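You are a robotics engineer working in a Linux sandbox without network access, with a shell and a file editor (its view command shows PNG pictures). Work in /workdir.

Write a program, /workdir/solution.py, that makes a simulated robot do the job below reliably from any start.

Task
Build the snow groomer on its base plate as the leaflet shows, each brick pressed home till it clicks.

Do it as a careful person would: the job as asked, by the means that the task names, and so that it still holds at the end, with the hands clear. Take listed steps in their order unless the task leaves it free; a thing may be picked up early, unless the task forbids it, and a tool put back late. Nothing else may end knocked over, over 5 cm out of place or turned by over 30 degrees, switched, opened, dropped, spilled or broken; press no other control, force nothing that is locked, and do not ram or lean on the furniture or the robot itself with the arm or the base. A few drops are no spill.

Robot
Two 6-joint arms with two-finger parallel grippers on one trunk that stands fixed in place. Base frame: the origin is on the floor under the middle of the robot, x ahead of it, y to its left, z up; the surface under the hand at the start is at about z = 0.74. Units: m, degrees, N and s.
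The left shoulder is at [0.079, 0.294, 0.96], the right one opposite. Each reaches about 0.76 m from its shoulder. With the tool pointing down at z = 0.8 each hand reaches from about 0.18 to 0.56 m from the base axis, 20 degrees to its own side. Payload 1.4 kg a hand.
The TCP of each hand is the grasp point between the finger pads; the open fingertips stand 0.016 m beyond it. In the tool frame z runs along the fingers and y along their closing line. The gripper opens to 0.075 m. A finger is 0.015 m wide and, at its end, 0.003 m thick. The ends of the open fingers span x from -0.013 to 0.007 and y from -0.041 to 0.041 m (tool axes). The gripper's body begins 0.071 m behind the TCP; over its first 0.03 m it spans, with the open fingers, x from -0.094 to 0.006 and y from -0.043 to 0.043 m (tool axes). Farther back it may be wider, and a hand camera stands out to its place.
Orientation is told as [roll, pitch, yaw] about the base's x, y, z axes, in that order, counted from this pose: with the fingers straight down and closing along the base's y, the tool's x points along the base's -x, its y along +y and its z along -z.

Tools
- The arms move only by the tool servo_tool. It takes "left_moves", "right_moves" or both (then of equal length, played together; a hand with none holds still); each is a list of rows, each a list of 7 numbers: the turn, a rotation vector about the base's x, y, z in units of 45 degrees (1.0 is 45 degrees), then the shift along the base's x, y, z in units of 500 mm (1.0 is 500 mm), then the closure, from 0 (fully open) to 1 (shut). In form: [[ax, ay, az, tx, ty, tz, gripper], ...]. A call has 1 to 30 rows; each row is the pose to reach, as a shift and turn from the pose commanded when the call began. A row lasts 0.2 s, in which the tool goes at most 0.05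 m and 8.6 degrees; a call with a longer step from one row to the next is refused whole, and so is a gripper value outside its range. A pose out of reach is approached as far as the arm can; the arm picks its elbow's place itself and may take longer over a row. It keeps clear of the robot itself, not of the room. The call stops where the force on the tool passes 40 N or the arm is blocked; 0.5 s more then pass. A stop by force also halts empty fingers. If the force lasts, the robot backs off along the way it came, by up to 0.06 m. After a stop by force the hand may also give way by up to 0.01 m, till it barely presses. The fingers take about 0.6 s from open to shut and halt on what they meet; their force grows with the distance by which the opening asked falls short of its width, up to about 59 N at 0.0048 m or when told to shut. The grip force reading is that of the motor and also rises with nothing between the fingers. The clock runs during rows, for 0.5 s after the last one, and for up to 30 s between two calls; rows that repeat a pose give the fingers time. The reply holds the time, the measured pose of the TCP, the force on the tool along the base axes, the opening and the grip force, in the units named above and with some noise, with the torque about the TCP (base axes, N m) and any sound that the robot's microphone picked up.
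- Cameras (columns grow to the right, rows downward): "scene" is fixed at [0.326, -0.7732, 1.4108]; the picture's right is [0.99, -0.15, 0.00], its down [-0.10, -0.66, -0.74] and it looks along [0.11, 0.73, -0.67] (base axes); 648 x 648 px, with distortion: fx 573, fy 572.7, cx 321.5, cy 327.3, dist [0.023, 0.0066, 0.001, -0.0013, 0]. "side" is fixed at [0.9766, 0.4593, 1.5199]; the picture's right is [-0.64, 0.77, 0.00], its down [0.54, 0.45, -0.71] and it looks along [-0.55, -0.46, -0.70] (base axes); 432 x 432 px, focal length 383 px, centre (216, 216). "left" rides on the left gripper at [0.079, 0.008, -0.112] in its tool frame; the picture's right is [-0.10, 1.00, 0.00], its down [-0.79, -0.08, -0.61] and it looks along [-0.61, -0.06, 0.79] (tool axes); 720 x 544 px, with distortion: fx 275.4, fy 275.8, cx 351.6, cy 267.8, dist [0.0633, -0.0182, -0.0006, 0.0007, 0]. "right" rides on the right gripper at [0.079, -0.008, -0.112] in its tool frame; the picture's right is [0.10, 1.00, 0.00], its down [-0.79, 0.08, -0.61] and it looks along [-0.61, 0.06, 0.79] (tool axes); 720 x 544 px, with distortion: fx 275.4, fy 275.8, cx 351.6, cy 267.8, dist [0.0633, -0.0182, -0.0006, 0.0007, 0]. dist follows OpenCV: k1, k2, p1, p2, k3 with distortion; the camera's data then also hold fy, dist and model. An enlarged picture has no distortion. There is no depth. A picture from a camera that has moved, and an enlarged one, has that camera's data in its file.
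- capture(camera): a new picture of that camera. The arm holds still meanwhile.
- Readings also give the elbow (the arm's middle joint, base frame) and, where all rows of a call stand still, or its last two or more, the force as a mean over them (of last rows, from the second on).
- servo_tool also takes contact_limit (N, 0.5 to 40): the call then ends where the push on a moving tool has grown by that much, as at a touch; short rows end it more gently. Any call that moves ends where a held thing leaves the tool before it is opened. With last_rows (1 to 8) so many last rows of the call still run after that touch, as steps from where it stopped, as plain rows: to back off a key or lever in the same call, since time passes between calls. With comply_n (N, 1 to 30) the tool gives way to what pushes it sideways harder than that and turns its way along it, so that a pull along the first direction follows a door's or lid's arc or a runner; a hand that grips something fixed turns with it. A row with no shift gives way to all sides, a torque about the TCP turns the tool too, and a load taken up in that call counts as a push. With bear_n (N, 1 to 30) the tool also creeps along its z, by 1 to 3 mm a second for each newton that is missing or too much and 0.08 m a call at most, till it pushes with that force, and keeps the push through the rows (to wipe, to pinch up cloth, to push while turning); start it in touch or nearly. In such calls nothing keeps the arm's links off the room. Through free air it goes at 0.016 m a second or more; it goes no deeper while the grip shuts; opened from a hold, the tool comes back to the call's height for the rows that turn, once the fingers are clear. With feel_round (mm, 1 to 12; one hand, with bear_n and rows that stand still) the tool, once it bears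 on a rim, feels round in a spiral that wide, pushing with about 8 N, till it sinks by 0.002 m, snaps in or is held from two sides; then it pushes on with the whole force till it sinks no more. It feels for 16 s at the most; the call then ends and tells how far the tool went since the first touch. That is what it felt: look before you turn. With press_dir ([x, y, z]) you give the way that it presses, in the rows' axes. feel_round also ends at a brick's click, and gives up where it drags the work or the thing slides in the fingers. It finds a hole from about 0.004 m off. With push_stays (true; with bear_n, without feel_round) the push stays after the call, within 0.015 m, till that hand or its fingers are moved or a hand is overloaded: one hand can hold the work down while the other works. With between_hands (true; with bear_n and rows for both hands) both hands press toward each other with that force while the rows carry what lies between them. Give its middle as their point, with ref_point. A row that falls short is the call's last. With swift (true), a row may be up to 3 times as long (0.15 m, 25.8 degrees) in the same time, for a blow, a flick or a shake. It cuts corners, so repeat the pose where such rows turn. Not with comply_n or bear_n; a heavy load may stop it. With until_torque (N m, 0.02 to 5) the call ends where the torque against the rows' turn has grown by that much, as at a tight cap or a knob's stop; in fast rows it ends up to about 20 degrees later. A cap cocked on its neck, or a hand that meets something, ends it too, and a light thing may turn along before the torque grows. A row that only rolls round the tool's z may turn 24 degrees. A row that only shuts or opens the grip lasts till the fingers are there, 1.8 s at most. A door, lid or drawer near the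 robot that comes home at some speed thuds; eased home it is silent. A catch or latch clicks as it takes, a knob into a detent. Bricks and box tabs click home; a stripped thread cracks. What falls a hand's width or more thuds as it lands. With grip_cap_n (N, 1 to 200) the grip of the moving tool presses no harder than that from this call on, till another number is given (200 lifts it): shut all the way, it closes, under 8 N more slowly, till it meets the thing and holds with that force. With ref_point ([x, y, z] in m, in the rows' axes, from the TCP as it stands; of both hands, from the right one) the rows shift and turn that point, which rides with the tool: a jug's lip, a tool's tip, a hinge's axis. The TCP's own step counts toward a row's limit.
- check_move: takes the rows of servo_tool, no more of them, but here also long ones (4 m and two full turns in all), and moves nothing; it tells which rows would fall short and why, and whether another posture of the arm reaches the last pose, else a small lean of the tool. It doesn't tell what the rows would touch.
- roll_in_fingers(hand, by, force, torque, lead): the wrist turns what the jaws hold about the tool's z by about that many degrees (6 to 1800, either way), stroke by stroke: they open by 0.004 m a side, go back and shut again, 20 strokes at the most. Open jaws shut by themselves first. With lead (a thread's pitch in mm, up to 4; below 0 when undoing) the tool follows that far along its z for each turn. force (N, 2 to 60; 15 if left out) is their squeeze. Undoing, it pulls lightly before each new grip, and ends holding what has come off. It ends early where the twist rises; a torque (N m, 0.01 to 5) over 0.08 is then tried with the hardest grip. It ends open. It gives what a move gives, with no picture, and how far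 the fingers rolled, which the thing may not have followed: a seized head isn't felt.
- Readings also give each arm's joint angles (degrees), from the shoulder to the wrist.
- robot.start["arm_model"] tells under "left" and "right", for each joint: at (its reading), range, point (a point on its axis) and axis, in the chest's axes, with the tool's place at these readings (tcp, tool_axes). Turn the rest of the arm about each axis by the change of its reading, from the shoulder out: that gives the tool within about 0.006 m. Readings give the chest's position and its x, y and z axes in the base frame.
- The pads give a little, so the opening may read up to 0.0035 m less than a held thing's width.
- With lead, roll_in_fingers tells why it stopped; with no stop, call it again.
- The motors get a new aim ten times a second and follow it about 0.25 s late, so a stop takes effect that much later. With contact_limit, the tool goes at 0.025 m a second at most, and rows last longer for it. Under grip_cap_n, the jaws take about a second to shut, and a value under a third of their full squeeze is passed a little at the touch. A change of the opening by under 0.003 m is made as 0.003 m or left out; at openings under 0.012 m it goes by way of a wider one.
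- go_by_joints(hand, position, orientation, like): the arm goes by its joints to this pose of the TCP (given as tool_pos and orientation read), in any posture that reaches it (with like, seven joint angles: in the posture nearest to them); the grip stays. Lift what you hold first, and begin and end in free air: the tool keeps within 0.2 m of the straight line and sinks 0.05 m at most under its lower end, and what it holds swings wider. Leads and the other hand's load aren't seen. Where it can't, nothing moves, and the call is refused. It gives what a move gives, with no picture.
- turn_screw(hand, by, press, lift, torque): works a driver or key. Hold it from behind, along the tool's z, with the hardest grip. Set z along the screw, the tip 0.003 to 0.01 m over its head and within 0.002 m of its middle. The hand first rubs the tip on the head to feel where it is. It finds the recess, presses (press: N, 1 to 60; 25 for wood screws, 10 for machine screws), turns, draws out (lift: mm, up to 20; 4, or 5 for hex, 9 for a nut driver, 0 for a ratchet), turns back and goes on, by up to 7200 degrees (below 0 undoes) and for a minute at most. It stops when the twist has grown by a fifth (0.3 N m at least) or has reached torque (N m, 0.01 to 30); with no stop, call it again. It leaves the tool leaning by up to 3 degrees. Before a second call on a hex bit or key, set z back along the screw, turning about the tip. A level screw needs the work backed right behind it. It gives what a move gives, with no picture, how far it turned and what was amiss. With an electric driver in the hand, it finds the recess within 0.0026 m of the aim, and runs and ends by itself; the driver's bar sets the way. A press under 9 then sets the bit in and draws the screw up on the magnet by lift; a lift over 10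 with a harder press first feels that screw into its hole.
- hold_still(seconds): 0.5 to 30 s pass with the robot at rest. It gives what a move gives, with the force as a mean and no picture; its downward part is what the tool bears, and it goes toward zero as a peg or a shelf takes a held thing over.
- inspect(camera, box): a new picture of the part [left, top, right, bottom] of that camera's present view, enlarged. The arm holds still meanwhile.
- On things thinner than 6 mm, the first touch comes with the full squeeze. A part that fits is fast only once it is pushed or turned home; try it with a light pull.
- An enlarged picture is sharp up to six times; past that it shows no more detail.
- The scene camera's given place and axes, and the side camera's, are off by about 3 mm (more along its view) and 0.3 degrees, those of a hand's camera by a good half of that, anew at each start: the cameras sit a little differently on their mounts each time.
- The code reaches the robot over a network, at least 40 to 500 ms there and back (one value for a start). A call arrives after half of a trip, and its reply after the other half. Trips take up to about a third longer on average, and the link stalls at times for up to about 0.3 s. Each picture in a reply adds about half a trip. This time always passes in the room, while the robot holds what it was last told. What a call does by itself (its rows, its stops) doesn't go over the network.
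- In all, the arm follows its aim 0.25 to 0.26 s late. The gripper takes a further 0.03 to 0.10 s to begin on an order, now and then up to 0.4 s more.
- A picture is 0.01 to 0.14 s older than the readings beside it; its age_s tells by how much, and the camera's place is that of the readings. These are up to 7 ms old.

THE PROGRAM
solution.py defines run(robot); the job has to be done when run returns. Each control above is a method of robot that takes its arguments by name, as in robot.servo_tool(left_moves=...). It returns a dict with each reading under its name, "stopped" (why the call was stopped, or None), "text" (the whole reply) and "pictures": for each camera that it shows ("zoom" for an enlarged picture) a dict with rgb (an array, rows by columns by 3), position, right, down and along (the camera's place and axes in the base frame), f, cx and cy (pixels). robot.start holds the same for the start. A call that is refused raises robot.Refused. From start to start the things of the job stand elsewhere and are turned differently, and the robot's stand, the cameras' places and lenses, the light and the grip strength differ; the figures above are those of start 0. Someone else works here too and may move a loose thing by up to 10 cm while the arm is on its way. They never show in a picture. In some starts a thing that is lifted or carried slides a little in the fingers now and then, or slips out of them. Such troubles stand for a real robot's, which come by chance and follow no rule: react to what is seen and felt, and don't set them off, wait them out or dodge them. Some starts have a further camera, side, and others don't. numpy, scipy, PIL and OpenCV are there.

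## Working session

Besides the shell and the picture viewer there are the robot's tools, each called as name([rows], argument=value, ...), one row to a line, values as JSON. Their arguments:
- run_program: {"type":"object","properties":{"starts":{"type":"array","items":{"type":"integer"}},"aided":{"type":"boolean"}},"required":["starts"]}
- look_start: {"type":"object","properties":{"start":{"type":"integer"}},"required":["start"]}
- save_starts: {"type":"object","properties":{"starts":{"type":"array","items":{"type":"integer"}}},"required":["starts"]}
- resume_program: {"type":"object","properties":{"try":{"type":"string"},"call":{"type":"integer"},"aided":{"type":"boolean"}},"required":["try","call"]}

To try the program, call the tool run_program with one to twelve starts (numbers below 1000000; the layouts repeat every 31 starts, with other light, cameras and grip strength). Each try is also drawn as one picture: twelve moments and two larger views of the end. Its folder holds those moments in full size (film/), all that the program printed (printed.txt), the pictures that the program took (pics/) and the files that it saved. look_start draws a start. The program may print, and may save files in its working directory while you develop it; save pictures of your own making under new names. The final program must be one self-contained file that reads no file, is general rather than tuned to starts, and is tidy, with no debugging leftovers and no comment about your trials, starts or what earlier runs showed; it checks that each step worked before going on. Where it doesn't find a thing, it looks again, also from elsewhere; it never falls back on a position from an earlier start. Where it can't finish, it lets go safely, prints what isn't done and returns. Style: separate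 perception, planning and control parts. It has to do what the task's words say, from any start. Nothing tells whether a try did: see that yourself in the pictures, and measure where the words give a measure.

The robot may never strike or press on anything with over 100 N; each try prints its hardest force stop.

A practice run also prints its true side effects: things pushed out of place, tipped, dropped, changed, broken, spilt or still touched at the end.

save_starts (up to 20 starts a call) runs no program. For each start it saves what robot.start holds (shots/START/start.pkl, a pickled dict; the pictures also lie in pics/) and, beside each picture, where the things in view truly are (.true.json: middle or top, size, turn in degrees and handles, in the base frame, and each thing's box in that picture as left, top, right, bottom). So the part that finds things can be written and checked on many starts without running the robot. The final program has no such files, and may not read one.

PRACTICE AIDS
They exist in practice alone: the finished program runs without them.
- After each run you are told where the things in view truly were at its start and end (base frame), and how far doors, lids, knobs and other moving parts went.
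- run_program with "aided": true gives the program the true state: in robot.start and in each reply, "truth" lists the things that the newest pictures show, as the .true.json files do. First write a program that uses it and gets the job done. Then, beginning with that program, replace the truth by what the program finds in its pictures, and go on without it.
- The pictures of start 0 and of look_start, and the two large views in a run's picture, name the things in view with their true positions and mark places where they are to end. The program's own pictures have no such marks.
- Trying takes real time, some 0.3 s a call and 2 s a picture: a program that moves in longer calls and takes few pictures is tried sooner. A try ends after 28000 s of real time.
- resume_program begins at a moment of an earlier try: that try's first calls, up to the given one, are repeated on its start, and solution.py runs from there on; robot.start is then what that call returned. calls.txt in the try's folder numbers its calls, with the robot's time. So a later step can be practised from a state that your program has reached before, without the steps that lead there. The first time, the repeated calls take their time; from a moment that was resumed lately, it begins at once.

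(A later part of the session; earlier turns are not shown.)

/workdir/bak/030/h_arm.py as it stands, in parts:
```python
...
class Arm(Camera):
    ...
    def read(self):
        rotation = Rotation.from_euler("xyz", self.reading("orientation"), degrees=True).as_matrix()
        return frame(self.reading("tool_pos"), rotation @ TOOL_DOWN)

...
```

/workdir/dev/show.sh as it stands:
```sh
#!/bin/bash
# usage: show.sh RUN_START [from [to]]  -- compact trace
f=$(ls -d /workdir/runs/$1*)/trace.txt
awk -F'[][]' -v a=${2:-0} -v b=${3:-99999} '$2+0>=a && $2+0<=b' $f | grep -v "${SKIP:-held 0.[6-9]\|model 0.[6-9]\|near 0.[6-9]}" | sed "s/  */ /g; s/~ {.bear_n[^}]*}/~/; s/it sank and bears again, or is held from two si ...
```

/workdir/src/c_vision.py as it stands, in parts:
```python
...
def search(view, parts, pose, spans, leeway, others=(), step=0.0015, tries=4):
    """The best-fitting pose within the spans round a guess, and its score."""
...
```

```bash
cd /workdir; dev/show.sh 037_start171 280 380 | head -90
```

```text
[281] shut 30.5 -0.8 0.0 0.3 0.0 0.1 0.0
[285] Ew -1.5 0.1 37.7 -0.4 -0.4 0.3 off 1.75 s 0.79 0.78 F -3.0 0.5 0.4
[287] E -2.6 1.2 28.4 0.2 0.3 -0.3 off 3.04 s 0.79 0.78 F -0.3 -0.5 0.8
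[289] E -1.0 1.2 7.1 -0.0 -0.2 -0.3 off 1.63 s 0.79 0.76 F 0.4 -0.8 0.1
[291] E -1.1 1.3 7.0 0.0 -0.2 -0.2 off 1.75 s 0.79 0.75 F -0.5 -1.0 1.0
[293] E -0.3 1.3 6.7 0.0 -0.3 -0.2 off 1.32 s 0.79 0.76 F -2.4 0.4 0.2
[295] E -0.2 1.3 6.7 0.0 -0.2 -0.2 off 1.33 s 0.79 0.76 F -2.3 -0.4 0.9
[297] E 0.0 1.0 6.5 -0.0 -0.2 -0.3 off 1.03 s 0.79 0.76 F -2.7 0.3 0.5
[299] E 1.1 -0.2 7.1 -0.1 -0.4 -0.3 off 1.22 s 0.79 0.76 F -2.8 0.0 0.6
[299] LAND 1.1 -0.2 7.1 T2.0
[300] n -0.5 0.0 -4.7 -> 0.3 -0.4 3.5 lead -1.5 -0.3 0.0 F 1.6
[301] Et 0.1 -0.2 3.4 0.0 -0.2 -0.1 off 0.22 s 0.79 0.76 F 1.1 0.2 1.6
[302] press 18 F 0.7 -0.2 17.5 T -0.01 0.02 0.08
[303] press 30 F 1.5 0.8 27.5 T -0.28 0.02 0.03
[304] Et 0.1 -0.2 -0.2 0.2 -0.4 0.0 off 0.18 s 0.79 0.76 F 1.5 0.8 27.5
[305] press 36 F 3.0 2.6 31.5 T -0.22 0.41 0.03
[306] press 99 F -0.3 1.3 35.5 T 0.1 -0.33 0.01
[307] press 99 F 0.2 1.9 34.8 T 0.07 -0.14 -0.04
[308] press 99 F 3.5 0.7 32.5 T -0.1 0.48 0.03
[309] press 99 F 2.5 1.7 33.4 T 0.16 0.34 0.08
[310] press 99 F 0.4 0.7 33.8 T -0.05 -0.38 -0.06
[312] Et 0.2 -0.1 -0.2 -0.3 -0.5 -0.0 off 0.21 s 0.70 0.77 F 0.4 0.7 33.8
[312] RELEASE full F 0.4 0.7 33.8
[313] press 12 F 4.5 1.7 17.5 T -0.24 0.22 0.04
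[316] DONE short 1 q [ 8. 44. 85. 53. 92. 62.]
[316] TAMP right [ -9. -32. 47.] -10/14t
[322] press 18 F 1.6 -1.5 21.7 T -0.14 -0.09 0.01
[323] press 30 F 1.3 -1.8 29.4 T -0.08 -0.03 0.04
[324] press 36 F 1.4 -0.2 31.4 T -0.09 0.03 0.01
[325] ~ {} the force on the tool passed its limit at 43 N (the readings are from after the stop)
[325] press 46 F -1.3 -1.0 9.8 T 0.0 0.02 -0.04
[326] ease F 3.3 -0.9 3.7 T -0.03 0.0 0.03
[328] short 1
[328] TAMP right [-16. -24. 47.] 10/14t
[334] press 18 F 0.9 -0.2 16.6 T 0.05 0.1 -0.03
[335] press 30 F 0.6 0.1 29.1 T 0.13 0.14 -0.05
[336] press 36 F -0.5 -0.1 32.1 T 0.12 0.07 -0.02
[337] ~ {} the force on the tool passed its limit at 48 N (the readings are from after the stop)
[337] press 46 F -1.8 -1.4 16.0 T 0.01 0.03 -0.04
[338] ease F -3.7 -1.2 1.8 T 0.01 -0.01 0.04
[340] short 1
[340] TAMP right [-16. -41. 47.] -10/14t
[346] press 18 F -0.7 1.6 20.0 T 0.16 -0.09 -0.02
[347] press 30 F -0.7 -0.5 28.3 T 0.19 -0.19 -0.02
[348] press 36 F 0.6 0.9 32.8 T 0.12 -0.16 -0.01
[349] ~ {} the force on the tool passed its limit at 44 N (the readings are from after the stop)
[349] press 46 F -0.5 -0.7 3.5 T -0.05 0.03 0.01
[350] ease F -4.1 -0.6 5.6 T 0.0 -0.06 0.0
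[352] short 1
[352] TAMP right [-41. -32. 47.] -10/14t
[358] press 18 F 3.3 -1.7 17.1 T -0.07 -0.04 0.05
[359] press 30 F -0.1 -0.7 28.8 T -0.07 -0.07 0.0
[360] press 36 F -1.0 0.3 30.3 T -0.07 -0.12 -0.03
[361] ~ {} the force on the tool passed its limit at 43 N (the readings are from after the stop)
[361] press 46 F -2.3 -0.4 8.5 T 0.03 -0.03 -0.05
[362] ease F -3.7 -0.4 5.1 T -0.01 -0.02 0.0
[364] short 1
[364] TAMP right [ 8. -32. 47.] 10/14t
[370] press 18 F -2.0 -0.8 20.6 T 0.09 0.03 -0.07
[371] press 30 F -0.2 -1.4 28.4 T 0.18 -0.16 -0.02
[372] press 36 F -1.0 -0.9 31.1 T 0.06 0.08 -0.04
[373] ~ {} the force on the tool passed its limit at 45 N (the readings are from after the stop)
[373] press 46 F -2.3 -1.7 15.3 T 0.07 0.04 -0.04
[374] ease F -2.0 -0.7 3.1 T 0.01 0.0 -0.01
[375] short 1
[377] seat black 2x4 brick False
[377] STEP BUILD black 2x4 brick right 20/32 cost 2.6 from [0.441 0.085] to [-0.016 0.032] t=591
```

```bash
cd /workdir; cat > /tmp/h.py <<'E'
import pickle,glob,collections,re
import numpy as np
c=collections.Counter()
for f in sorted(glob.glob('runs/03[0-7]_*/log.pkl')):
    try: L=pickle.load(open(f,'rb'))
    except Exception as e: continue
    for i,(n,a,r) in enumerate(L):
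        if r.get('heard'): c[(n,str(r['heard']),L[i-1][0])]+=1
for k,v in c.most_common(): print(v,k)
L=pickle.load(open('runs/037_start171/log.pkl','rb'))
for i in (302,303,304,305): print(i,L[i][0],{k:v for k,v in L[i][1].items() if 'moves' not in k}); print(L[i][2]['text'][:900]); print()
for s in (168,171,164):
    L=pickle.load(open('runs/037_start%d/log.pkl'%s,'rb'))
    print(s,[(i,r['heard'],round(max(r['left_contact_force'][2],r['right_contact_force'][2]))) for i,(n,a,r) in enumerate(L) if r.get('heard')])
E
python3 /tmp/h.py
```

```text
456 ('servo_tool', 'click', 'servo_tool')
230 ('servo_tool', 'click', 'inspect')
33 ('servo_tool', 'pop', 'servo_tool')
11 ('servo_tool', 'click, pop', 'servo_tool')
4 ('servo_tool', 'click, pop', 'inspect')
2 ('servo_tool', 'pop, click, pop', 'servo_tool')
1 ('servo_tool', 'pop, click', 'servo_tool')
1 ('servo_tool', 'pop, pop', 'servo_tool')
1 ('servo_tool', 'click, pop, click', 'servo_tool')
1 ('servo_tool', 'pop', 'inspect')
302 servo_tool {}
time_s: 472.8
left_tool_pos: [0.2815, 0.3952, 0.9997]
left_orientation: [-2.2, -11.6, 25.1]
left_contact_force: [-0.1, 0.7, -0.6]
left_mean force: [0.36, 0.09, 0.02]
left_wrist_torque: [-0.02, 0.01, -0.01]
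left_opening: 0.052
left_grasp_force: 0.0
left_joint angles: [-24.8, -7.7, 0.0, 106.5, 69.6, 87.9, 0.3]
left_elbow: [0.046, 0.2932, 1.222]
right_tool_pos: [0.459, -0.2151, 0.7678]
right_orientation: [-1.4, -1.1, -54.6]
right_contact_force: [0.7, -0.2, 17.5]
right_mean force: [0.28, 0.27, 18.28]
right_wrist_torque: [-0.01, 0.02, 0.08]
right_opening: 0.0305
right_grasp_force: 54.0
right_joint angles: [7.2, 47.3, 0.0, 87.5, 45.9, 91.6, 61.9]
right_elbow: [0.2719, -0.273, 1.139]
right joints allow a turn about the tool's z of: [50.0, -190.0]
chest position: [-0.0002, 0.0002, 0.9601]
chest axes: [[1.0, 0.0, 0.0003], [0.0, 1.0, -0.0001], [-0.0003, 0.0001, 1.0]]

303 servo_tool {}
time_s: 474.6
left_tool_pos: [0.2814, 0.3952, 0.9997]
left_orientation: [-2.2, -11.6, 25.1]
left_contact_force: [-0.1, -0.1, 0.3]
left_mean force: [-0.16, -0.19, 0.09]
left_wrist_torque: [0.04, 0.01, 0.0]
left_opening: 0.052
left_grasp_force: 0.1
left_joint angles: [-24.8, -7.7, 0.0, 106.5, 69.6, 87.9, 0.3]
left_elbow: [0.046, 0.2932, 1.222]
right_tool_pos: [0.4562, -0.2159, 0.7631]
right_orientation: [-1.8, -1.1, -54.6]
right_contact_force: [1.5, 0.8, 27.5]
right_mean force: [1.64, 0.72, 28.06]
right_wrist_torque: [-0.28, 0.02, 0.03]
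right_opening: 0.0305
right_grasp_force: 53.8
right_joint angles: [7.3, 47.7, 0.0, 88.2, 45.3, 91.8, 61.9]
right_elbow: [0.2729, -0.2729, 1.1381]
right joints allow a turn about the tool's z of: [50.0, -190.0]
chest position: [-0.0004, 0.0003, 0.9601]
chest axes: [[1.0, 0.0, 0.0004], [0.0, 1.0, -0.0002], [-0.0004, 0.0002, 1.0]]

304 inspect {'camera': 'right', 'box': [271, 148, 493, 317]}
3.27 times; it has an f, cx and cy of its own

305 servo_tool {}
time_s: 477.9
left_tool_pos: [0.2814, 0.3952, 0.9997]
left_orientation: [-2.2, -11.6, 25.1]
left_contact_force: [-0.1, 0.3, 0.0]
left_mean force: [0.2, 0.25, -0.13]
left_wrist_torque: [-0.01, 0.0, 0.01]
left_opening: 0.052
left_grasp_force: 0.0
left_joint angles: [-24.8, -7.7, 0.0, 106.5, 69.6, 87.9, 0.3]
left_elbow: [0.046, 0.2932, 1.222]
right_tool_pos: [0.4544, -0.2169, 0.7588]
right_orientation: [-2.4, -1.1, -54.7]
right_contact_force: [3.0, 2.6, 31.5]
right_mean force: [3.53, 1.85, 30.73]
right_wrist_torque: [-0.22, 0.41, 0.03]
right_opening: 0.0305
right_grasp_force: 54.1
right_joint angles: [7.2, 48.2, 0.0, 88.3, 45.1, 92.1, 62.0]
right_elbow: [0.2748, -0.273, 1.136]
right joints allow a turn about the tool's z of: [50.0, -190.0]
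chest position: [-0.0004, 0.0003, 0.9601]
chest axes: [[1.0, 0.0, 0.0004], [0.0, 1.0, -0.0003], [-0.0004, 0.0003, 1.0]]

168 [(172, 'click', 22), (214, 'click', 29), (249, 'click', 18), (277, 'click', 12), (306, 'click', 27), (461, 'click', 15), (489, 'click', 18), (524, 'click', 18), (603, 'click', 26), (635, 'click', 28), (669, 'click', 30), (702, 'click', 35), (764, 'click', 15), (792, 'click', 14)]
171 [(128, 'click', 26), (157, 'click', 33), (158, 'pop, click, pop', 18), (167, 'click', 6), (231, 'click', 29), (271, 'click', 15), (399, 'click', 27), (430, 'click', 16), (550, 'click', 20), (605, 'click', 34), (665, 'click', 30), (709, 'click', 29), (733, 'click', 28), (766, 'click', 27), (809, 'click', 18), (850, 'click', 16)]
164 [(124, 'click', 27), (170, 'click', 29), (196, 'click', 28), (232, 'click', 20), (265, 'click', 27), (310, 'click', 28), (373, 'click', 16), (457, 'click', 8), (491, 'click', 28), (546, 'click', 28), (569, 'click', 16), (599, 'click', 27), (601, 'pop', 0), (762, 'click', 27), (823, 'click', 18), (847, 'click', 17)]
```

```bash
cd /workdir; cat dev/stats.py; python3 dev/stats.py 037 | head -60; sed -n 295,312p runs/037_start171/calls.txt | cut -c1-200
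```

```text
# per-brick summary: rubs per landing, p = press without success, (n)* = click at that force, T = tamp, P = pop, S = force stop
import sys,glob,re
for f in sorted(glob.glob('/workdir/runs/%s*/trace.txt'%sys.argv[1])):
    out=[];cur=None;pend='';n=0
    for l in open(f):
        if 'STEP' in l or 'FINISH' in l or 'ABORT' in l:
            if cur is not None: out.append(cur+(str(n) if n else ''))
            m=re.search(r'STEP BUILD (\w+) (\S+) (\w+).* (left|right) (\S+)',l);cur=m and '%s%s%s%s%s:'%(m[1][:2],m[2][:3],m[3][0],m[4][0].upper(),m[5].split('/')[0]);n=0
        if cur is None: continue
        if ' rub ' in l: n+=1
        if 'LAND' in l: cur+=(' %d'%n if n else '')+'L';n=0
        if ' ~ ' in l: pend+='*'*l.count('click')+'P'*l.count('pop')+'S'*('passed its limit' in l)
        m=re.search(r'press (\d+) F',l)
        if m:
            if n: cur+=' %d'%n;n=0
            if pend: cur+='(%s)%s'%(m[1],pend);pend=''
        if ' ease ' in l and pend: cur+='(e)'+pend;pend=''
        if 'TAMP' in l: cur+=' T'
        if 'MISHAP' in l: cur+=(' %d'%n if n else '')+'!';n=0
    print(f.split('/')[-2][4:],' | '.join(out))
start164 gr2x4bL20:L(30)* | ye2x4sR10:L 2(30)* | bl2x2sR0:L 1(30)* | bl2x2sR-10:L 1(18)* | bl2x4bR0:L 1(30)* | bl2x4bR0:L(30)* | ye1x2bR0:L 2 2(18)* | ye1x2bR20:L 5(e)*1 | re2x6bR10:L(30)* | re2x6bR10:L 1(30)* | wh2x4bR0:L(18)* | re2x4pR0:L(30)* T(18)P(46)S T(46)S T(46)S T(46)S T(46)S T(46)S T(46)S T(46)S T(46)S T(46)S T(46)S | re2x4sR10:L 1(30)* | grroubR0:L 1(18)* | orroubR20:L(18)* T(46)S T(46)S T(46)S T(46)S T(46)S T(46)S T(46)S T(46)S T(46)S T(46)S T(46)S T(46)S T(46)S
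start165 gr2x4bL10:L 6(99)* | ye2x4sL0:L 1(30)* | bl2x2sL0:L 2(18)* | bl2x2sL0:L(30)* | bl2x4bL-10:L 1(30)* | bl2x4bL0:L 7(30)* | ye1x2bL0:L(18)* | ye1x2bL0:L 2(18)* | re2x6bL10:L 2 T(18)* | re2x6bL0:L 1(30)* | wh2x4bL0:L(30)* | re2x4pL0:L 2(36)* | re2x4sL0:L 1(30)* | grroubL0:L 3(18)* | orroubL0:L(18)*
start166 gr2x4bL10:L 2(30)* | ye2x4sR10:L(30)* | bl2x2sR20:L(30)* | bl2x2sL0:L 7(30)* | bl2x4bL0:L(18)* | bl2x4bL0:L(30)* | ye1x2bL0:L 1(18)* | ye1x2bL20:L(18)* | re2x6bL10:L(30)* | re2x6bL10:L 2(18)* | wh2x4bL0:L(30)* | re2x4pL-10:L 6(30)* | re2x4sL20:L(30)* | grroubL0:L 1(18)* | orroubL0:L(18)*
start167 gr2x4bR0:L 1(30)* | ye2x4sR0:L(30)* | bl2x2sR0:L 7(99)* | bl2x2sR0:L 4(18)* | bl2x4bR10:L 2(30)* | bl2x4bR10:L(30)* | ye1x2bR-10:L 1(18)* | ye1x2bR0:L 2(18)* | re2x6bR0:L(30)* | re2x6bR0:L(30)* | wh2x4bR0:L(30)* | re2x4pR0:L 1(30)* | re2x4sR10:L 3(30)* | grroubR-10:L 1(18)* | orroubR0:L(18)*
start168 gr2x4bR20:L 1(30)* | ye2x4sL0:L(30)* | bl2x2sR0:L 2(18)* | bl2x2sR0:L 1(18)* | bl2x4bL20:L 1(30)* | bl2x4bR0:L 1 T(46)S T(46)S T(46)S T(46)S T(46)S | ye1x2bR0:L 2(18)* | ye1x2bL0:L 2(18)* | re2x6bR0:L 1(18)* | re2x6bL-10:! | re2x6bL-10:L 1(30)* | wh2x4bL20:L 1(30)* | re2x4pR0:L 1(36)* | re2x4sR20:L(99)* | grroubR0:L(18)* | orroubL20:L(18)* T(46)S T(46)S T(46)S T(46)S T(46)S T(46)S T(46)S T(46)S T(46)S T(46)S T(46)S T(46)S
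start169 gr2x4bL0:L 4(30)* | ye2x4sR0:L 1(18)* | bl2x2sR0:L 8(99)* | bl2x2sR0:! | bl2x2sR10:L(18)* | bl2x4bR0:L 2(30)* | bl2x4bL10:L(18)* | ye1x2bL20:L 1(18)* | ye1x2bL20:L(18)* | re2x6bL20:L 2(30)* | re2x6bL10:L 1(30)* | wh2x4bL-10:L(30)* | re2x4pR0:L(30)* | re2x4sR0:L(18)* | grroubL10:L 2(18)* | orroubL-10:! | orroubL-10:L(18)* T(18)P(46)S T(46)S T(46)S T(46)S T(18)*
start170 gr2x4bR20:L(30)* | ye2x4sR0:L 5(36)* | bl2x2sR0:L 1(36)* | bl2x2sR0:L(18)* | bl2x4bR0:L 1(18)* | bl2x4bR0:L 1(30)* | ye1x2bR0:L 2 2(18)*P(30)* | ye1x2bR0:L 1(18)* | re2x6bR0:L 1(30)* | re2x6bR0:L 1(30)* | wh2x4bR0:L 3(18)* | re2x4pR10:L(30)* | re2x4sR10:L 1(30)* | grroubR10:L 2 2(30)* | orroubR0:L 1(18)*
start171 gr2x4bR0:L 1(30)* | ye2x4sR0:L 1(36)*(12)*PP T(e)* | bl2x2sR0:L 6(30)* | bl2x2sR0:L(18)* | bl2x4bR0:L T(46)S T(46)S T(46)S T(46)S T(46)S | bl2x4bR20:L 1(30)* | ye1x2bR0:L(18)* | ye1x2bR10:L 1 8L 5(18)* | re2x6bR0:! | re2x6bR0:L 1(99)* | re2x6bR0:L 1(30)* | wh2x4bR0:L 1(30)* | re2x4pR0:L 1(30)* | re2x4sR20:L 1(30)* | grroubR0:L 2(18)* | orroubR0:L(18)* T(46)S T(46)S T(46)S T(46)S T(46)S T(46)S T(46)S T(46)S T(46)S T(46)S T(46)S T(46)S T(46)S
295 465.0 s inspect
296 466.4 s servo_tool
297 466.4 s inspect
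298 467.8 s servo_tool
299 467.9 s inspect
300 469.9 s servo_tool
301 470.0 s inspect
302 472.8 s servo_tool
303 474.6 s servo_tool
304 474.7 s inspect
305 477.9 s servo_tool
306 479.7 s servo_tool
307 481.5 s servo_tool
308 483.3 s servo_tool
309 485.1 s servo_tool
310 486.9 s servo_tool
311 487.1 s inspect
312 487.3 s inspect
```

```bash
cd /workdir; cat > /tmp/h2.py <<'E'
import glob,re
rows=[]
for f in sorted(glob.glob('runs/03[0-7]_*/trace.txt')):
    L=open(f).read().split('\n');name=None
    for i,l in enumerate(L):
        m=re.search(r'STEP BUILD (.*?) (left|right) (\S+)',l)
        if m: name=m[1]+' '+m[3]
        if re.search(r'press 30 F',l) and ' Et ' in L[i+1] and 'click' not in L[i-1]:
            z=float(L[i+1].split()[4])
            if z>2.6: continue
            out='';
            for k in L[i+2:i+90]:
                if 'STEP' in k or 'FINISH' in k: break
                if 'click' in k or 'pop' in k: out+='<'+k.split('heard:')[-1].strip()+'>'
                m=re.search(r'press (\d+) F \S+ \S+ (\S+)',k)
                if m and len(out)<40: out+=' %s(%.0f)'%(m[1],float(m[2]))
                if 'TAMP' in k: out+=' T'
            rows.append((z,f.split('/')[1],name,l.split()[6],' '.join(L[i+1].split()[5:8]),out[:90]))
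for r in sorted(rows): print(*r)
E
python3 /tmp/h2.py
```

```text
-0.6 030_start139 black 2x2 slope 0/32 31.1 -0.1 0.6 -0.1 <click> 36(31)
-0.3 031_start142 black 2x2 slope 0/32 26.6 0.8 -0.4 0.1 <click> 36(33)
-0.3 035_start16 black 2x4 brick 0/32 27.9 -0.2 0.7 -0.1 <click> 36(32) 12(14)
-0.3 036_start163 black 2x2 slope 0/32 26.9 -0.1 0.2 -0.1  36(33)<click> 99(32) 12(17)
-0.2 030_start134 black 2x4 brick 0/32 27.1 0.5 -0.2 -0.2 <click> 36(30)
-0.2 036_start160 yellow 1x2 brick 0/32 28.2 -0.3 1.1 -0.2  36(37)<click> 12(17)
-0.2 037_start168 black 2x4 brick 0/32 28.5 0.4 0.5 -0.0  36(30) 99(34) 99(37) 99(31) 99(35) 99(33) T T T T T
-0.2 037_start168 red 2x4 plate 0/64 26.2 -0.6 0.2 0.3 <click> 36(30) 12(18)
-0.2 037_start170 black 2x2 slope 0/32 29.7 -0.4 0.8 -0.1 <click> 36(31) 12(18)
-0.2 037_start171 black 2x4 brick 0/32 27.5 0.2 -0.4 0.0  36(32) 99(36) 99(35) 99(32) 99(33) 99(34) T T T T T
-0.1 030_start136 red 2x4 plate 0/64 28.8 1.0 -0.3 -0.1  36(33) T 18(19) 30(28) 36(33) 46(10) T 18(19)<click>
-0.1 031_start142 yellow 1x2 brick 20/32 26.4 0.0 1.7 -1.3  36(34) 99(34) 99(33) 99(34)<click, pop><pop, click><pop> T<click> T T T<click>
-0.1 031_start142 yellow 2x4 slope 0/64 27.7 0.3 -0.0 -0.0 <click> 36(31)
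-0.1 031_start145 red 2x6 brick 10/32 26.4 -0.2 -0.4 -0.1 <click> 36(32)
-0.1 033_start152 red 2x6 brick -10/25t 27.6 -0.3 0.0 -0.0  36(32)<click> 99(35) 12(14)
-0.1 033_start156 black 2x4 brick 0/32 27.3 0.1 -0.6 0.0  36(32) 99(35)<click, pop> 99(37)<click>
-0.1 035_start13 black 2x4 brick 0/32 25.0 0.1 0.6 -0.2  36(31) 99(34)<click> 99(34) 12(15)
-0.1 036_start161 black 2x2 slope 0/32 29.8 -0.2 -0.2 -0.2 <click> 36(30) 12(19)
0.0 030_start138 grey 2x4 brick 0/32 26.4 0.5 -0.7 -0.1 <click> 36(31)
0.0 031_start141 black 2x2 slope 10/32 28.4 0.2 0.5 -0.2  36(31)<click> 99(35)
-0.0 031_start141 red 2x4 slope -10/64 29.4 -0.3 -0.2 -0.1 <click> 36(32)
-0.0 031_start141 yellow 2x4 slope 10/64 28.2 -0.0 0.2 -0.0  36(32) 99(34)<click> 99(34)
-0.0 031_start144 yellow 2x4 slope 0/64 27.0 0.2 0.0 -0.0 <click> 36(32)
0.0 033_start150 black 2x4 brick 20/32 23.1 -0.5 1.1 -0.1 <click> 36(32) 12(15)
0.0 033_start152 red 2x4 plate 0/64 29.9 -0.5 0.1 0.1 <click> 36(30) 12(18)
0.0 035_start16 red 2x4 slope 20/64 25.4 -0.6 0.1 0.0 <click> 36(31) 12(18)
0.0 035_start16 yellow 2x4 slope 0/64 29.0 0.2 -0.2 -0.1 <click> 36(34) 12(15)
0.0 036_start162 red 2x6 brick 10/25t 24.5 0.4 0.2 -0.0 <click> 36(31) 12(18)
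-0.0 037_start167 black 2x2 slope 0/32 27.4 0.8 -0.2 -0.0  36(35)<click> 99(33) 12(20) 12(10)
-0.0 037_start170 yellow 2x4 slope 0/64 29.3 -0.4 0.2 0.0 <click> 36(31) 12(12)
0.1 030_start134 grey 2x4 brick 0/32 24.6 0.4 -0.3 0.2 <click> 36(32)
0.1 031_start141 yellow 1x2 brick 0/32 27.0 0.5 0.4 0.5  36(35) 99(34) 99(35)<click> 99(34)<pop> T<click>
0.1 031_start147 black 2x2 slope 0/32 27.7 0.7 -0.6 0.2  36(34)<click> 99(35)<pop> T 18(20) 30(28)<click>
0.1 033_start151 black 2x4 brick 0/32 26.3 -0.5 -0.5 -0.1 <click> 36(30) 12(18)
0.1 033_start151 yellow 2x4 slope 0/64 26.6 -0.3 -0.1 0.0 <click> 36(35) 12(15)
0.1 033_start153 yellow 2x4 slope 0/64 28.5 -0.7 -0.3 0.1 <click> 36(31) 12(17)
0.1 033_start155 black 2x4 brick 0/32 27.6 0.9 0.0 0.2  36(33)<click> 99(33) 12(16)
0.1 033_start156 yellow 2x4 slope 10/64 28.7 -0.7 -0.5 0.1  36(34)<click> 99(35) 12(17)
0.1 036_start162 yellow 2x4 slope 0/64 27.0 0.7 -0.0 0.0  36(32) 99(34)<click> 99(38) 12(14)
0.1 037_start165 red 2x4 plate 0/32 23.9 -0.1 0.2 0.1 <click> 36(28) 12(20) 12(11)
0.2 030_start133 black 2x2 slope 0/32 26.3 0.3 0.4 -0.1  36(33) T 18(19) 30(30) 36(32) 46(9) T 18(18)
0.2 030_start133 red 2x4 slope 0/64 25.5 -0.4 0.0 0.2 <click, pop> 36(32)<click>
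0.2 030_start133 yellow 2x4 slope 10/64 25.8 0.5 -0.3 0.2  36(30) T<click> 18(19)
0.2 030_start134 red 2x4 plate 0/32 28.4 -0.2 0.9 -0.0 <click> 36(33)
0.2 031_start140 red 2x4 slope 20/64 27.0 -0.4 0.1 -0.2 <click> 36(30)
0.2 031_start147 red 2x4 slope 0/64 29.5 -1.0 0.1 0.0 <click> 36(32)<pop> T<click> 18(19)
0.2 033_start155 white 2x4 brick 0/64 27.3 0.4 -0.2 0.0 <click> 36(32)<pop> 12(16) T<click> 18(23)
0.2 037_start171 yellow 2x4 slope 0/64 28.0 0.4 -0.5 -0.0 <click> 36(33)<pop, click, pop> 12(18) T<click>
0.3 030_start133 yellow 1x2 brick 0/32 26.8 0.8 0.1 -0.6  36(34)<click, pop> T<click> 18(19) 30(28) T T T T T T T T T
0.3 036_start148 yellow 2x4 slope -20/64 25.8 0.6 1.1 0.0  36(33)<click> 99(34) 12(16)
0.3 036_start157 red 2x4 slope 20/64 25.6 -0.1 -0.3 -0.0 <click> 36(31) 12(16)
0.3 036_start159 red 2x4 slope 0/64 25.5 0.5 -0.1 -0.1  36(30) 99(17) 99(30) 99(16) 99(18) 99(29)<click>
0.3 036_start160 red 2x4 slope 0/64 28.0 0.7 -0.2 0.0  36(29)<click> 99(36) 12(15)
0.3 036_start163 yellow 2x4 slope -10/64 23.8 -1.0 -0.7 0.1  36(32)<click> 99(33) 12(23)<pop> 12(15) T<click>
0.3 037_start171 red 2x6 brick 0/32 29.0 -0.0 0.3 -0.1  36(30) 99(35) 99(35)<click> 99(34) 12(15)
0.4 030_start135 red 2x6 brick 10/32 29.5 1.5 0.4 -0.0 <click> 36(30)
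0.4 033_start153 white 2x4 brick 0/32 30.3 1.3 0.3 -0.1  36(30)<click> 99(36) 12(16)
0.4 033_start154 white 2x4 brick 0/64 26.2 -0.4 0.1 -0.0  36(32) 99(34)<click> 99(36) 12(16)
0.4 033_start156 red 2x4 slope 0/64 26.7 -0.3 -0.3 0.0  36(32) 99(36) 99(38)<click> 99(34) 12(14)
0.4 035_start3 grey 2x4 brick 0/32 27.6 0.3 -1.1 -0.2  36(32) 99(35)<click> 99(36) 12(15)
0.4 037_start169 black 2x2 slope 0/32 28.2 0.5 0.6 0.5  36(33)<click> 99(35) 12(17)
0.5 033_start156 white 2x4 brick 0/64 26.2 0.8 0.1 0.1  36(30) 99(38) 99(33) 99(35)<click> 99(15)<pop> T<click>
0.5 036_start159 yellow 2x4 slope 10/64 26.7 -0.9 -0.4 -0.1  36(33) 99(37) 99(15) 99(28) 99(37)<click>
0.5 036_start160 red 2x6 brick 0/32 30.1 0.4 0.0 -0.0  36(32) 99(35) 99(36) 99(35) 99(33) 99(13) T<click> T T T T T<click>
0.5 037_start165 grey 2x4 brick 10/32 27.8 0.5 -0.8 0.0  36(33)<click> 99(34) 12(15)
0.8 031_start141 red 2x6 brick 10/32 27.6 0.2 -0.2 -0.1  36(30) 99(37) 99(36) 99(36) 99(31) 99(11) T<click>
1.1 036_start161 red 2x6 brick 0/32 28.4 0.1 -0.1 0.2  36(30) 99(34) 99(34) 99(35) 99(34) 99(34) T<click>
1.3 031_start140 grey round brick 0/16 27.9 0.4 -0.1 0.6  36(28) 99(30) 99(34) 99(34) 99(32) 99(34) T T T T T T T T T T T
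1.8 033_start154 red 2x6 brick 0/32 29.0 -0.5 0.2 -0.1  36(33) 99(37) 99(36) 99(35) 99(36) 99(32) T T<click>
2.2 037_start165 red 2x6 brick 10/32 27.1 0.1 0.7 -0.0  36(30) 99(34) 99(32) 99(36) 99(35) 99(35) T<click>
2.4 030_start134 red 2x6 brick 0/32 27.6 0.1 -0.4 0.1  36(30) T 18(18)<click> 30(26)
2.6 031_start142 grey round brick 20/16 25.9 0.1 -0.5 -0.6  36(33) 99(36) 99(33) 99(34) 99(33) 99(36) T T T T
```

```bash
cd /workdir
cat > exp/listen.py <<'E'
def run(robot):
    for k in range(3):
        r = robot.hold_still(seconds=3)
        print(r['time_s'], r['right_contact_force'], r.get('heard'))
E
cp exp/listen.py solution.py
```

```text
(no output)
```

resume_program(try="037_start171", call=303)

```text
start 171: the program ran to its end; ended at 485 s after 3 calls; force stops 0; side effects: groomer is still touched; picture: runs/038_start171/film.png
truly, at the start (base frame, m): light blue base plate middle [0.571, -0.23, 0.745], turned -9.0 degrees; yellow two-by-four sloped brick middle [0.515, -0.376, 0.752], turned -127.0 degrees; grey two-by-four brick middle [0.461, 0.307, 0.752], turned -38.0 degrees; black two-by-two sloped brick middle [0.652, -0.519, 0.752], turned 58.0 degrees; black two-by-two sloped brick middle [0.628, -0.371, 0.752], turned 15.0 degrees; black two-by-four brick middle [0.388, -0.275, 0.752], turned 123.0 degrees; black two-by-four brick middle [0.44, 0.085, 0.752], turned -91.0 degrees; red two-by-six brick middle [0.649, 0.219, 0.752], turned 6.0 degrees; yellow one-by-two brick middle [0.385, -0.104, 0.752], turned -7.0 degrees; yellow one-by-two brick middle [0.477, -0.014, 0.752], turned 179.0 degrees; red two-by-six brick middle [0.438, -0.517, 0.752], turned 78.0 degrees; white two-by-four brick middle [0.595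, 0.054, 0.752], turned -57.0 degrees; red two-by-four sloped brick middle [0.525, -0.494, 0.752], turned 109.0 degrees; red two-by-four building plate middle [0.39, -0.169, 0.745], turned 49.0 degrees; orange round brick middle [0.45, 0.182, 0.752], turned -119.0 degrees; grey round brick middle [0.506, -0.051, 0.752], turned -22.0 degrees
truly, at the end (base frame, m): light blue base plate middle [0.497, -0.211, 0.745], turned -58.0 degrees; yellow two-by-four sloped brick middle [0.539, -0.279, 0.758], turned -58.0 degrees; grey two-by-four brick middle [0.455, -0.143, 0.758], turned -148.0 degrees; black two-by-two sloped brick middle [0.541, -0.221, 0.758], turned -58.0 degrees; black two-by-two sloped brick middle [0.487, -0.255, 0.758], turned -58.0 degrees; black two-by-four brick middle [0.461, -0.214, 0.758], turned 122.0 degrees; black two-by-four brick middle [0.44, 0.085, 0.752], turned -91.0 degrees; red two-by-six brick middle [0.649, 0.219, 0.752], turned 6.0 degrees; yellow one-by-two brick middle [0.385, -0.104, 0.752], turned -7.0 degrees; yellow one-by-two brick middle [0.477, -0.014, 0.752], turned 179.0 degrees; red two-by-six brick middle [0.438, -0.517, 0.752], turned 78.0 degrees; white two-by-four brick middle [0.595, 0.054, 0.752], turned -57.0 degrees; red two-by-four sloped brick middle [0.525, -0.494, 0.752], turned 109.0 degrees; red two-by-four building plate middle [0.389, -0.389, 0.745], turned -120.0 degrees; orange round brick middle [0.45, 0.182, 0.752], turned -119.0 degrees; grey round brick middle [0.506, -0.051, 0.752], turned -22.0 degrees
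478.2 [1.1, 1.4, 28.9] click
481.8 [0.9, -0.3, 27.1] None
485.4 [-0.5, 0.6, 27.2] None
```

```bash
cd /workdir; cat > solution.py <<'E'
import time
def run(robot):
    time.sleep(3)
    for k in range(2):
        r = robot.hold_still(seconds=1)
        print(r['time_s'], r['right_contact_force'], r.get('heard'))
E
```

```text
(no output)
```

resume_program(try="037_start171", call=303)

```text
start 171: the program ran to its end; ended at 481 s after 2 calls; force stops 0; side effects: groomer is still touched; picture: runs/039_start171/film.png
truly, at the start (base frame, m): light blue base plate middle [0.571, -0.23, 0.745], turned -9.0 degrees; yellow two-by-four sloped brick middle [0.515, -0.376, 0.752], turned -127.0 degrees; grey two-by-four brick middle [0.461, 0.307, 0.752], turned -38.0 degrees; black two-by-two sloped brick middle [0.652, -0.519, 0.752], turned 58.0 degrees; black two-by-two sloped brick middle [0.628, -0.371, 0.752], turned 15.0 degrees; black two-by-four brick middle [0.388, -0.275, 0.752], turned 123.0 degrees; black two-by-four brick middle [0.44, 0.085, 0.752], turned -91.0 degrees; red two-by-six brick middle [0.649, 0.219, 0.752], turned 6.0 degrees; yellow one-by-two brick middle [0.385, -0.104, 0.752], turned -7.0 degrees; yellow one-by-two brick middle [0.477, -0.014, 0.752], turned 179.0 degrees; red two-by-six brick middle [0.438, -0.517, 0.752], turned 78.0 degrees; white two-by-four brick middle [0.595, 0.054, 0.752], turned -57.0 degrees; red two-by-four sloped brick middle [0.525, -0.494, 0.752], turned 109.0 degrees; red two-by-four building plate middle [0.39, -0.169, 0.745], turned 49.0 degrees; orange round brick middle [0.45, 0.182, 0.752], turned -119.0 degrees; grey round brick middle [0.506, -0.051, 0.752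], turned -22.0 degrees
truly, at the end (base frame, m): light blue base plate middle [0.497, -0.211, 0.745], turned -58.0 degrees; yellow two-by-four sloped brick middle [0.539, -0.279, 0.758], turned -58.0 degrees; grey two-by-four brick middle [0.455, -0.143, 0.758], turned -148.0 degrees; black two-by-two sloped brick middle [0.541, -0.221, 0.758], turned -58.0 degrees; black two-by-two sloped brick middle [0.487, -0.255, 0.758], turned -58.0 degrees; black two-by-four brick middle [0.461, -0.214, 0.758], turned 122.0 degrees; black two-by-four brick middle [0.44, 0.085, 0.752], turned -91.0 degrees; red two-by-six brick middle [0.649, 0.219, 0.752], turned 6.0 degrees; yellow one-by-two brick middle [0.385, -0.104, 0.752], turned -7.0 degrees; yellow one-by-two brick middle [0.477, -0.014, 0.752], turned 179.0 degrees; red two-by-six brick middle [0.438, -0.517, 0.752], turned 78.0 degrees; white two-by-four brick middle [0.595, 0.054, 0.752], turned -57.0 degrees; red two-by-four sloped brick middle [0.525, -0.494, 0.752], turned 109.0 degrees; red two-by-four building plate middle [0.389, -0.389, 0.745], turned -120.0 degrees; orange round brick middle [0.45, 0.182, 0.752], turned -119.0 degrees; grey round brick middle [0.506, -0.051, 0.752], turned -22.0 degrees
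479.2 [1.1, 1.4, 28.9] click
480.8 [0.9, -0.3, 27.1] None
```

```bash
cd /workdir; cat > solution.py <<'E'
import time
def run(robot):
    time.sleep(2)
    r = robot.capture(camera='right')
    print([k for k in r], r.get('heard'), r['text'][:100])
    r = robot.hold_still(seconds=1)
    print(r['time_s'], r['right_contact_force'], r.get('heard'))
E
```

```text
(no output)
```

resume_program(try="037_start171", call=303)

```text
start 171: the program ran to its end; ended at 478 s after 2 calls; force stops 0; side effects: groomer is still touched; picture: runs/040_start171/film.png
truly, at the start (base frame, m): light blue base plate middle [0.571, -0.23, 0.745], turned -9.0 degrees; yellow two-by-four sloped brick middle [0.515, -0.376, 0.752], turned -127.0 degrees; grey two-by-four brick middle [0.461, 0.307, 0.752], turned -38.0 degrees; black two-by-two sloped brick middle [0.652, -0.519, 0.752], turned 58.0 degrees; black two-by-two sloped brick middle [0.628, -0.371, 0.752], turned 15.0 degrees; black two-by-four brick middle [0.388, -0.275, 0.752], turned 123.0 degrees; black two-by-four brick middle [0.44, 0.085, 0.752], turned -91.0 degrees; red two-by-six brick middle [0.649, 0.219, 0.752], turned 6.0 degrees; yellow one-by-two brick middle [0.385, -0.104, 0.752], turned -7.0 degrees; yellow one-by-two brick middle [0.477, -0.014, 0.752], turned 179.0 degrees; red two-by-six brick middle [0.438, -0.517, 0.752], turned 78.0 degrees; white two-by-four brick middle [0.595, 0.054, 0.752], turned -57.0 degrees; red two-by-four sloped brick middle [0.525, -0.494, 0.752], turned 109.0 degrees; red two-by-four building plate middle [0.39, -0.169, 0.745], turned 49.0 degrees; orange round brick middle [0.45, 0.182, 0.752], turned -119.0 degrees; grey round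 brick middle [0.506, -0.051, 0.752], turned -22.0 degrees
truly, at the end (base frame, m): light blue base plate middle [0.497, -0.211, 0.745], turned -58.0 degrees; yellow two-by-four sloped brick middle [0.539, -0.279, 0.758], turned -58.0 degrees; grey two-by-four brick middle [0.455, -0.143, 0.758], turned -148.0 degrees; black two-by-two sloped brick middle [0.541, -0.221, 0.758], turned -58.0 degrees; black two-by-two sloped brick middle [0.487, -0.255, 0.758], turned -58.0 degrees; black two-by-four brick middle [0.461, -0.214, 0.758], turned 122.0 degrees; black two-by-four brick middle [0.44, 0.085, 0.752], turned -91.0 degrees; red two-by-six brick middle [0.649, 0.219, 0.752], turned 6.0 degrees; yellow one-by-two brick middle [0.385, -0.104, 0.752], turned -7.0 degrees; yellow one-by-two brick middle [0.477, -0.014, 0.752], turned 179.0 degrees; red two-by-six brick middle [0.438, -0.517, 0.752], turned 78.0 degrees; white two-by-four brick middle [0.595, 0.054, 0.752], turned -57.0 degrees; red two-by-four sloped brick middle [0.525, -0.494, 0.752], turned 109.0 degrees; red two-by-four building plate middle [0.389, -0.389, 0.745], turned -120.0 degrees; orange round brick middle [0.45, 0.182, 0.752], turned -119.0 degrees; grey round brick middle [0.506, -0.051, 0.752], turned -22.0 degrees
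['stopped', 'text', 'taken', 'pictures'] None taken
478.4 [1.2, 0.1, 27.3] None
```

```bash
cd /workdir; dev/show.sh 037_start164 425 462 | head -60; echo ...; dev/show.sh 037_start164 590 640 | head -50
```

```text
[425] Ew -1.9 -2.5 24.9 0.3 -0.2 -0.4 off 3.24 s 0.73 0.72 F 1.1 -0.1 0.5
[427] E 0.4 2.6 7.5 0.2 -0.1 0.1 off 2.60 s 0.73 0.70 F -2.3 -0.3 0.3
[429] E -0.6 2.6 6.1 0.0 -0.1 0.2 off 2.75 s 0.73 0.69 F 0.4 -0.1 1.4
[431] E -0.0 1.0 6.6 0.2 -0.1 0.2 off 1.00 s 0.73 0.70 F -3.3 -0.3 0.5
[433] E 0.6 0.2 7.3 0.3 -0.1 0.2 off 0.62 s 0.73 0.69 F -4.7 -0.9 0.2
[433] LAND 0.6 0.2 7.3 T2.0
[434] n -0.3 0.0 -4.9 -> -0.3 -0.4 3.7 lead -0.4 -1.2 -1.6 F 3.5
[435] Et -0.6 -0.5 4.0 0.1 0.1 0.1 off 0.81 s 0.73 0.69 F 0.0 -0.4 3.5
[435] rub aim 0.0 T2.0
[436] n 2.7 0.6 0.6 -> 1.5 -0.7 3.9 lead 0.8 -0.7 -0.5 F 0.4
[437] n -3.6 0.0 -0.6 -> 1.6 -0.1 4.1 lead -2.9 -1.2 -1.4 F 4.9
[438] n -3.7 0.0 1.0 -> 1.1 0.1 4.6 lead -6.0 -1.6 -0.9 F 3.7
[439] Et 1.3 -0.5 4.3 1.3 0.1 0.2 off 1.34 s 0.73 0.69 F 5.3 1.8 3.7
[439] rub aim 0.0 T2.0
[440] n -3.4 0.6 0.7 -> -1.2 -0.3 4.8 lead -6.3 -1.5 -0.6 F 1.5
[441] n 3.3 0.0 -0.5 -> -2.9 -0.9 4.2 lead -1.2 -1.0 -0.5 F 0.4
[442] n 4.0 0.0 -0.6 -> 0.4 -0.3 4.1 lead -0.5 -1.5 -1.0 F 0.3
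[443] Et -0.9 -0.4 4.0 0.3 0.1 0.3 off 1.00 s 0.73 0.71 F -4.4 -0.5 0.3
[443] rub aim 0.0 T2.0
[444] n 3.0 0.6 -0.7 -> 2.5 -0.1 3.6 lead -0.2 -1.5 -1.4 F 2.0
[445] Et 1.6 -0.5 4.0 0.0 0.1 0.3 off 1.65 s 0.73 0.71 F -4.9 -2.0 2.0
[445] rub aim 0.6 T2.0
[446] n -3.7 0.9 -0.0 -> 1.9 -0.4 4.0 lead -3.5 -0.8 -1.6 F 3.8
[447] n -4.0 0.0 0.7 -> 1.1 -0.5 4.7 lead -6.7 -0.9 -1.6 F 3.5
[448] n 1.0 0.0 0.6 -> 1.1 -0.5 4.7 lead -5.7 -1.1 -1.0 F 3.4
[449] Et 1.6 -0.5 4.3 1.4 0.2 0.2 off 1.68 s 0.73 0.70 F 4.9 0.4 3.4
[449] rub aim -0.6 T2.0
[450] n -3.7 -0.0 0.6 -> -1.3 -0.8 4.5 lead -6.2 -1.1 -0.5 F 2.3
[451] n 3.4 0.0 0.1 -> -2.3 -0.4 4.6 lead -1.8 -1.5 -0.4 F 0.2
[452] n 4.0 0.0 -0.8 -> 1.2 0.1 4.1 lead -1.3 -2.0 -0.7 F 0.5
[453] Et 0.0 -0.3 4.1 0.4 0.1 0.4 off 0.41 s 0.73 0.70 F -4.6 -1.2 0.5
[454] press 18 F -0.7 -0.1 22.7 T 0.1 0.11 0.01
[455] press 30 F -0.7 -1.5 28.4 T 0.15 0.09 0.06
[456] Et 0.2 -0.3 4.0 0.3 0.4 0.2 off 0.37 s 0.73 0.69 F -0.7 -1.5 28.4
[457] ~ {} heard: click
[458] ease F -3.8 -1.8 5.1 T 0.12 -0.08 -0.02
[460] Et 0.0 0.2 0.0 0.2 0.3 0.4 off 0.21 s 0.70 0.71 F -3.8 -1.8 5.1
[460] rub aim 0.0 T2.0
[461] n 2.1 -0.0 1.0 -> 1.1 0.4 0.4 lead 0.1 -1.2 -2.3 F 5.0
[462] n -3.2 0.0 1.0 -> 0.8 0.1 0.9 lead -2.8 -0.9 -1.9 F 3.6
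...
[591] E -0.1 1.1 7.9 0.0 -0.2 -0.2 off 1.17 s 0.79 0.73 F -2.7 -1.1 -0.1
[593] E 0.4 0.9 7.8 0.1 -0.2 -0.2 off 1.07 s 0.79 0.73 F -0.3 -0.1 1.2
[595] E 0.5 0.2 7.7 0.1 -0.2 -0.3 off 0.56 s 0.79 0.73 F -3.7 0.1 0.9
[595] LAND 0.5 0.2 7.7 T2.0
[596] n -0.2 0.0 -5.3 -> 0.7 0.2 2.9 lead 0.1 -0.9 -4.2 F 4.4
[597] Et 0.1 -0.2 3.3 0.0 -0.0 -0.0 off 0.25 s 0.79 0.72 F 1.7 0.1 4.4
[598] press 18 F -2.4 -1.0 17.8 T 0.02 -0.13 0.01
[599] ~ {} heard: click
[599] press 30 F -2.1 -0.3 27.2 T 0.02 -0.46 -0.08
[599] RELEASE full F -2.1 -0.3 27.2
[600] press 12 F 3.8 1.9 12.9 T -0.33 0.58 0.03
[601] ~ {} heard: pop
[603] DONE short 1 q [14. 46. 68. 68. 91. 92.]
[603] TAMP right [ 7. 0. 92.] -10/14t
[609] press 18 F 1.8 -2.2 20.3 T -0.13 0.01 0.03
[610] press 30 F -1.7 -2.6 26.8 T -0.05 -0.13 -0.03
[611] press 36 F 1.7 -0.7 34.0 T -0.03 -0.06 0.02
[612] ~ {} the force on the tool passed its limit at 43 N (the readings are from after the stop)
[612] press 46 F -1.1 -0.4 9.6 T -0.03 0.01 -0.03
[613] ease F -0.6 -0.9 4.6 T -0.07 -0.05 -0.03
[615] short 1
[615] TAMP right [ 8. 0. 92.] 10/14t
[621] press 18 F 1.5 0.6 16.3 T 0.02 0.08 0.02
[622] press 30 F 0.7 -0.4 26.8 T 0.01 0.11 0.04
[623] press 36 F -1.7 -0.5 34.6 T 0.09 0.01 0.01
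[624] ~ {} the force on the tool passed its limit at 44 N (the readings are from after the stop)
[624] press 46 F 0.2 -0.5 16.0 T 0.04 0.0 0.02
[625] ease F 0.5 0.8 1.7 T -0.03 -0.01 0.02
[626] short 1
[626] TAMP right [-9. 0. 92.] -10/14t
[632] press 18 F 0.7 -1.5 17.9 T -0.14 -0.05 -0.04
[633] press 30 F -1.0 -2.0 26.2 T -0.03 -0.07 -0.03
[634] press 36 F -1.9 -0.4 35.3 T -0.1 -0.09 -0.04
[635] ~ {} the force on the tool passed its limit at 46 N (the readings are from after the stop)
[635] press 46 F -1.4 -2.0 9.3 T 0.0 0.0 -0.05
[636] ease F 0.2 -1.2 5.6 T -0.03 -0.06 -0.02
[638] short 1
[638] TAMP right [ 0. 24. 92.] 10/14t
```

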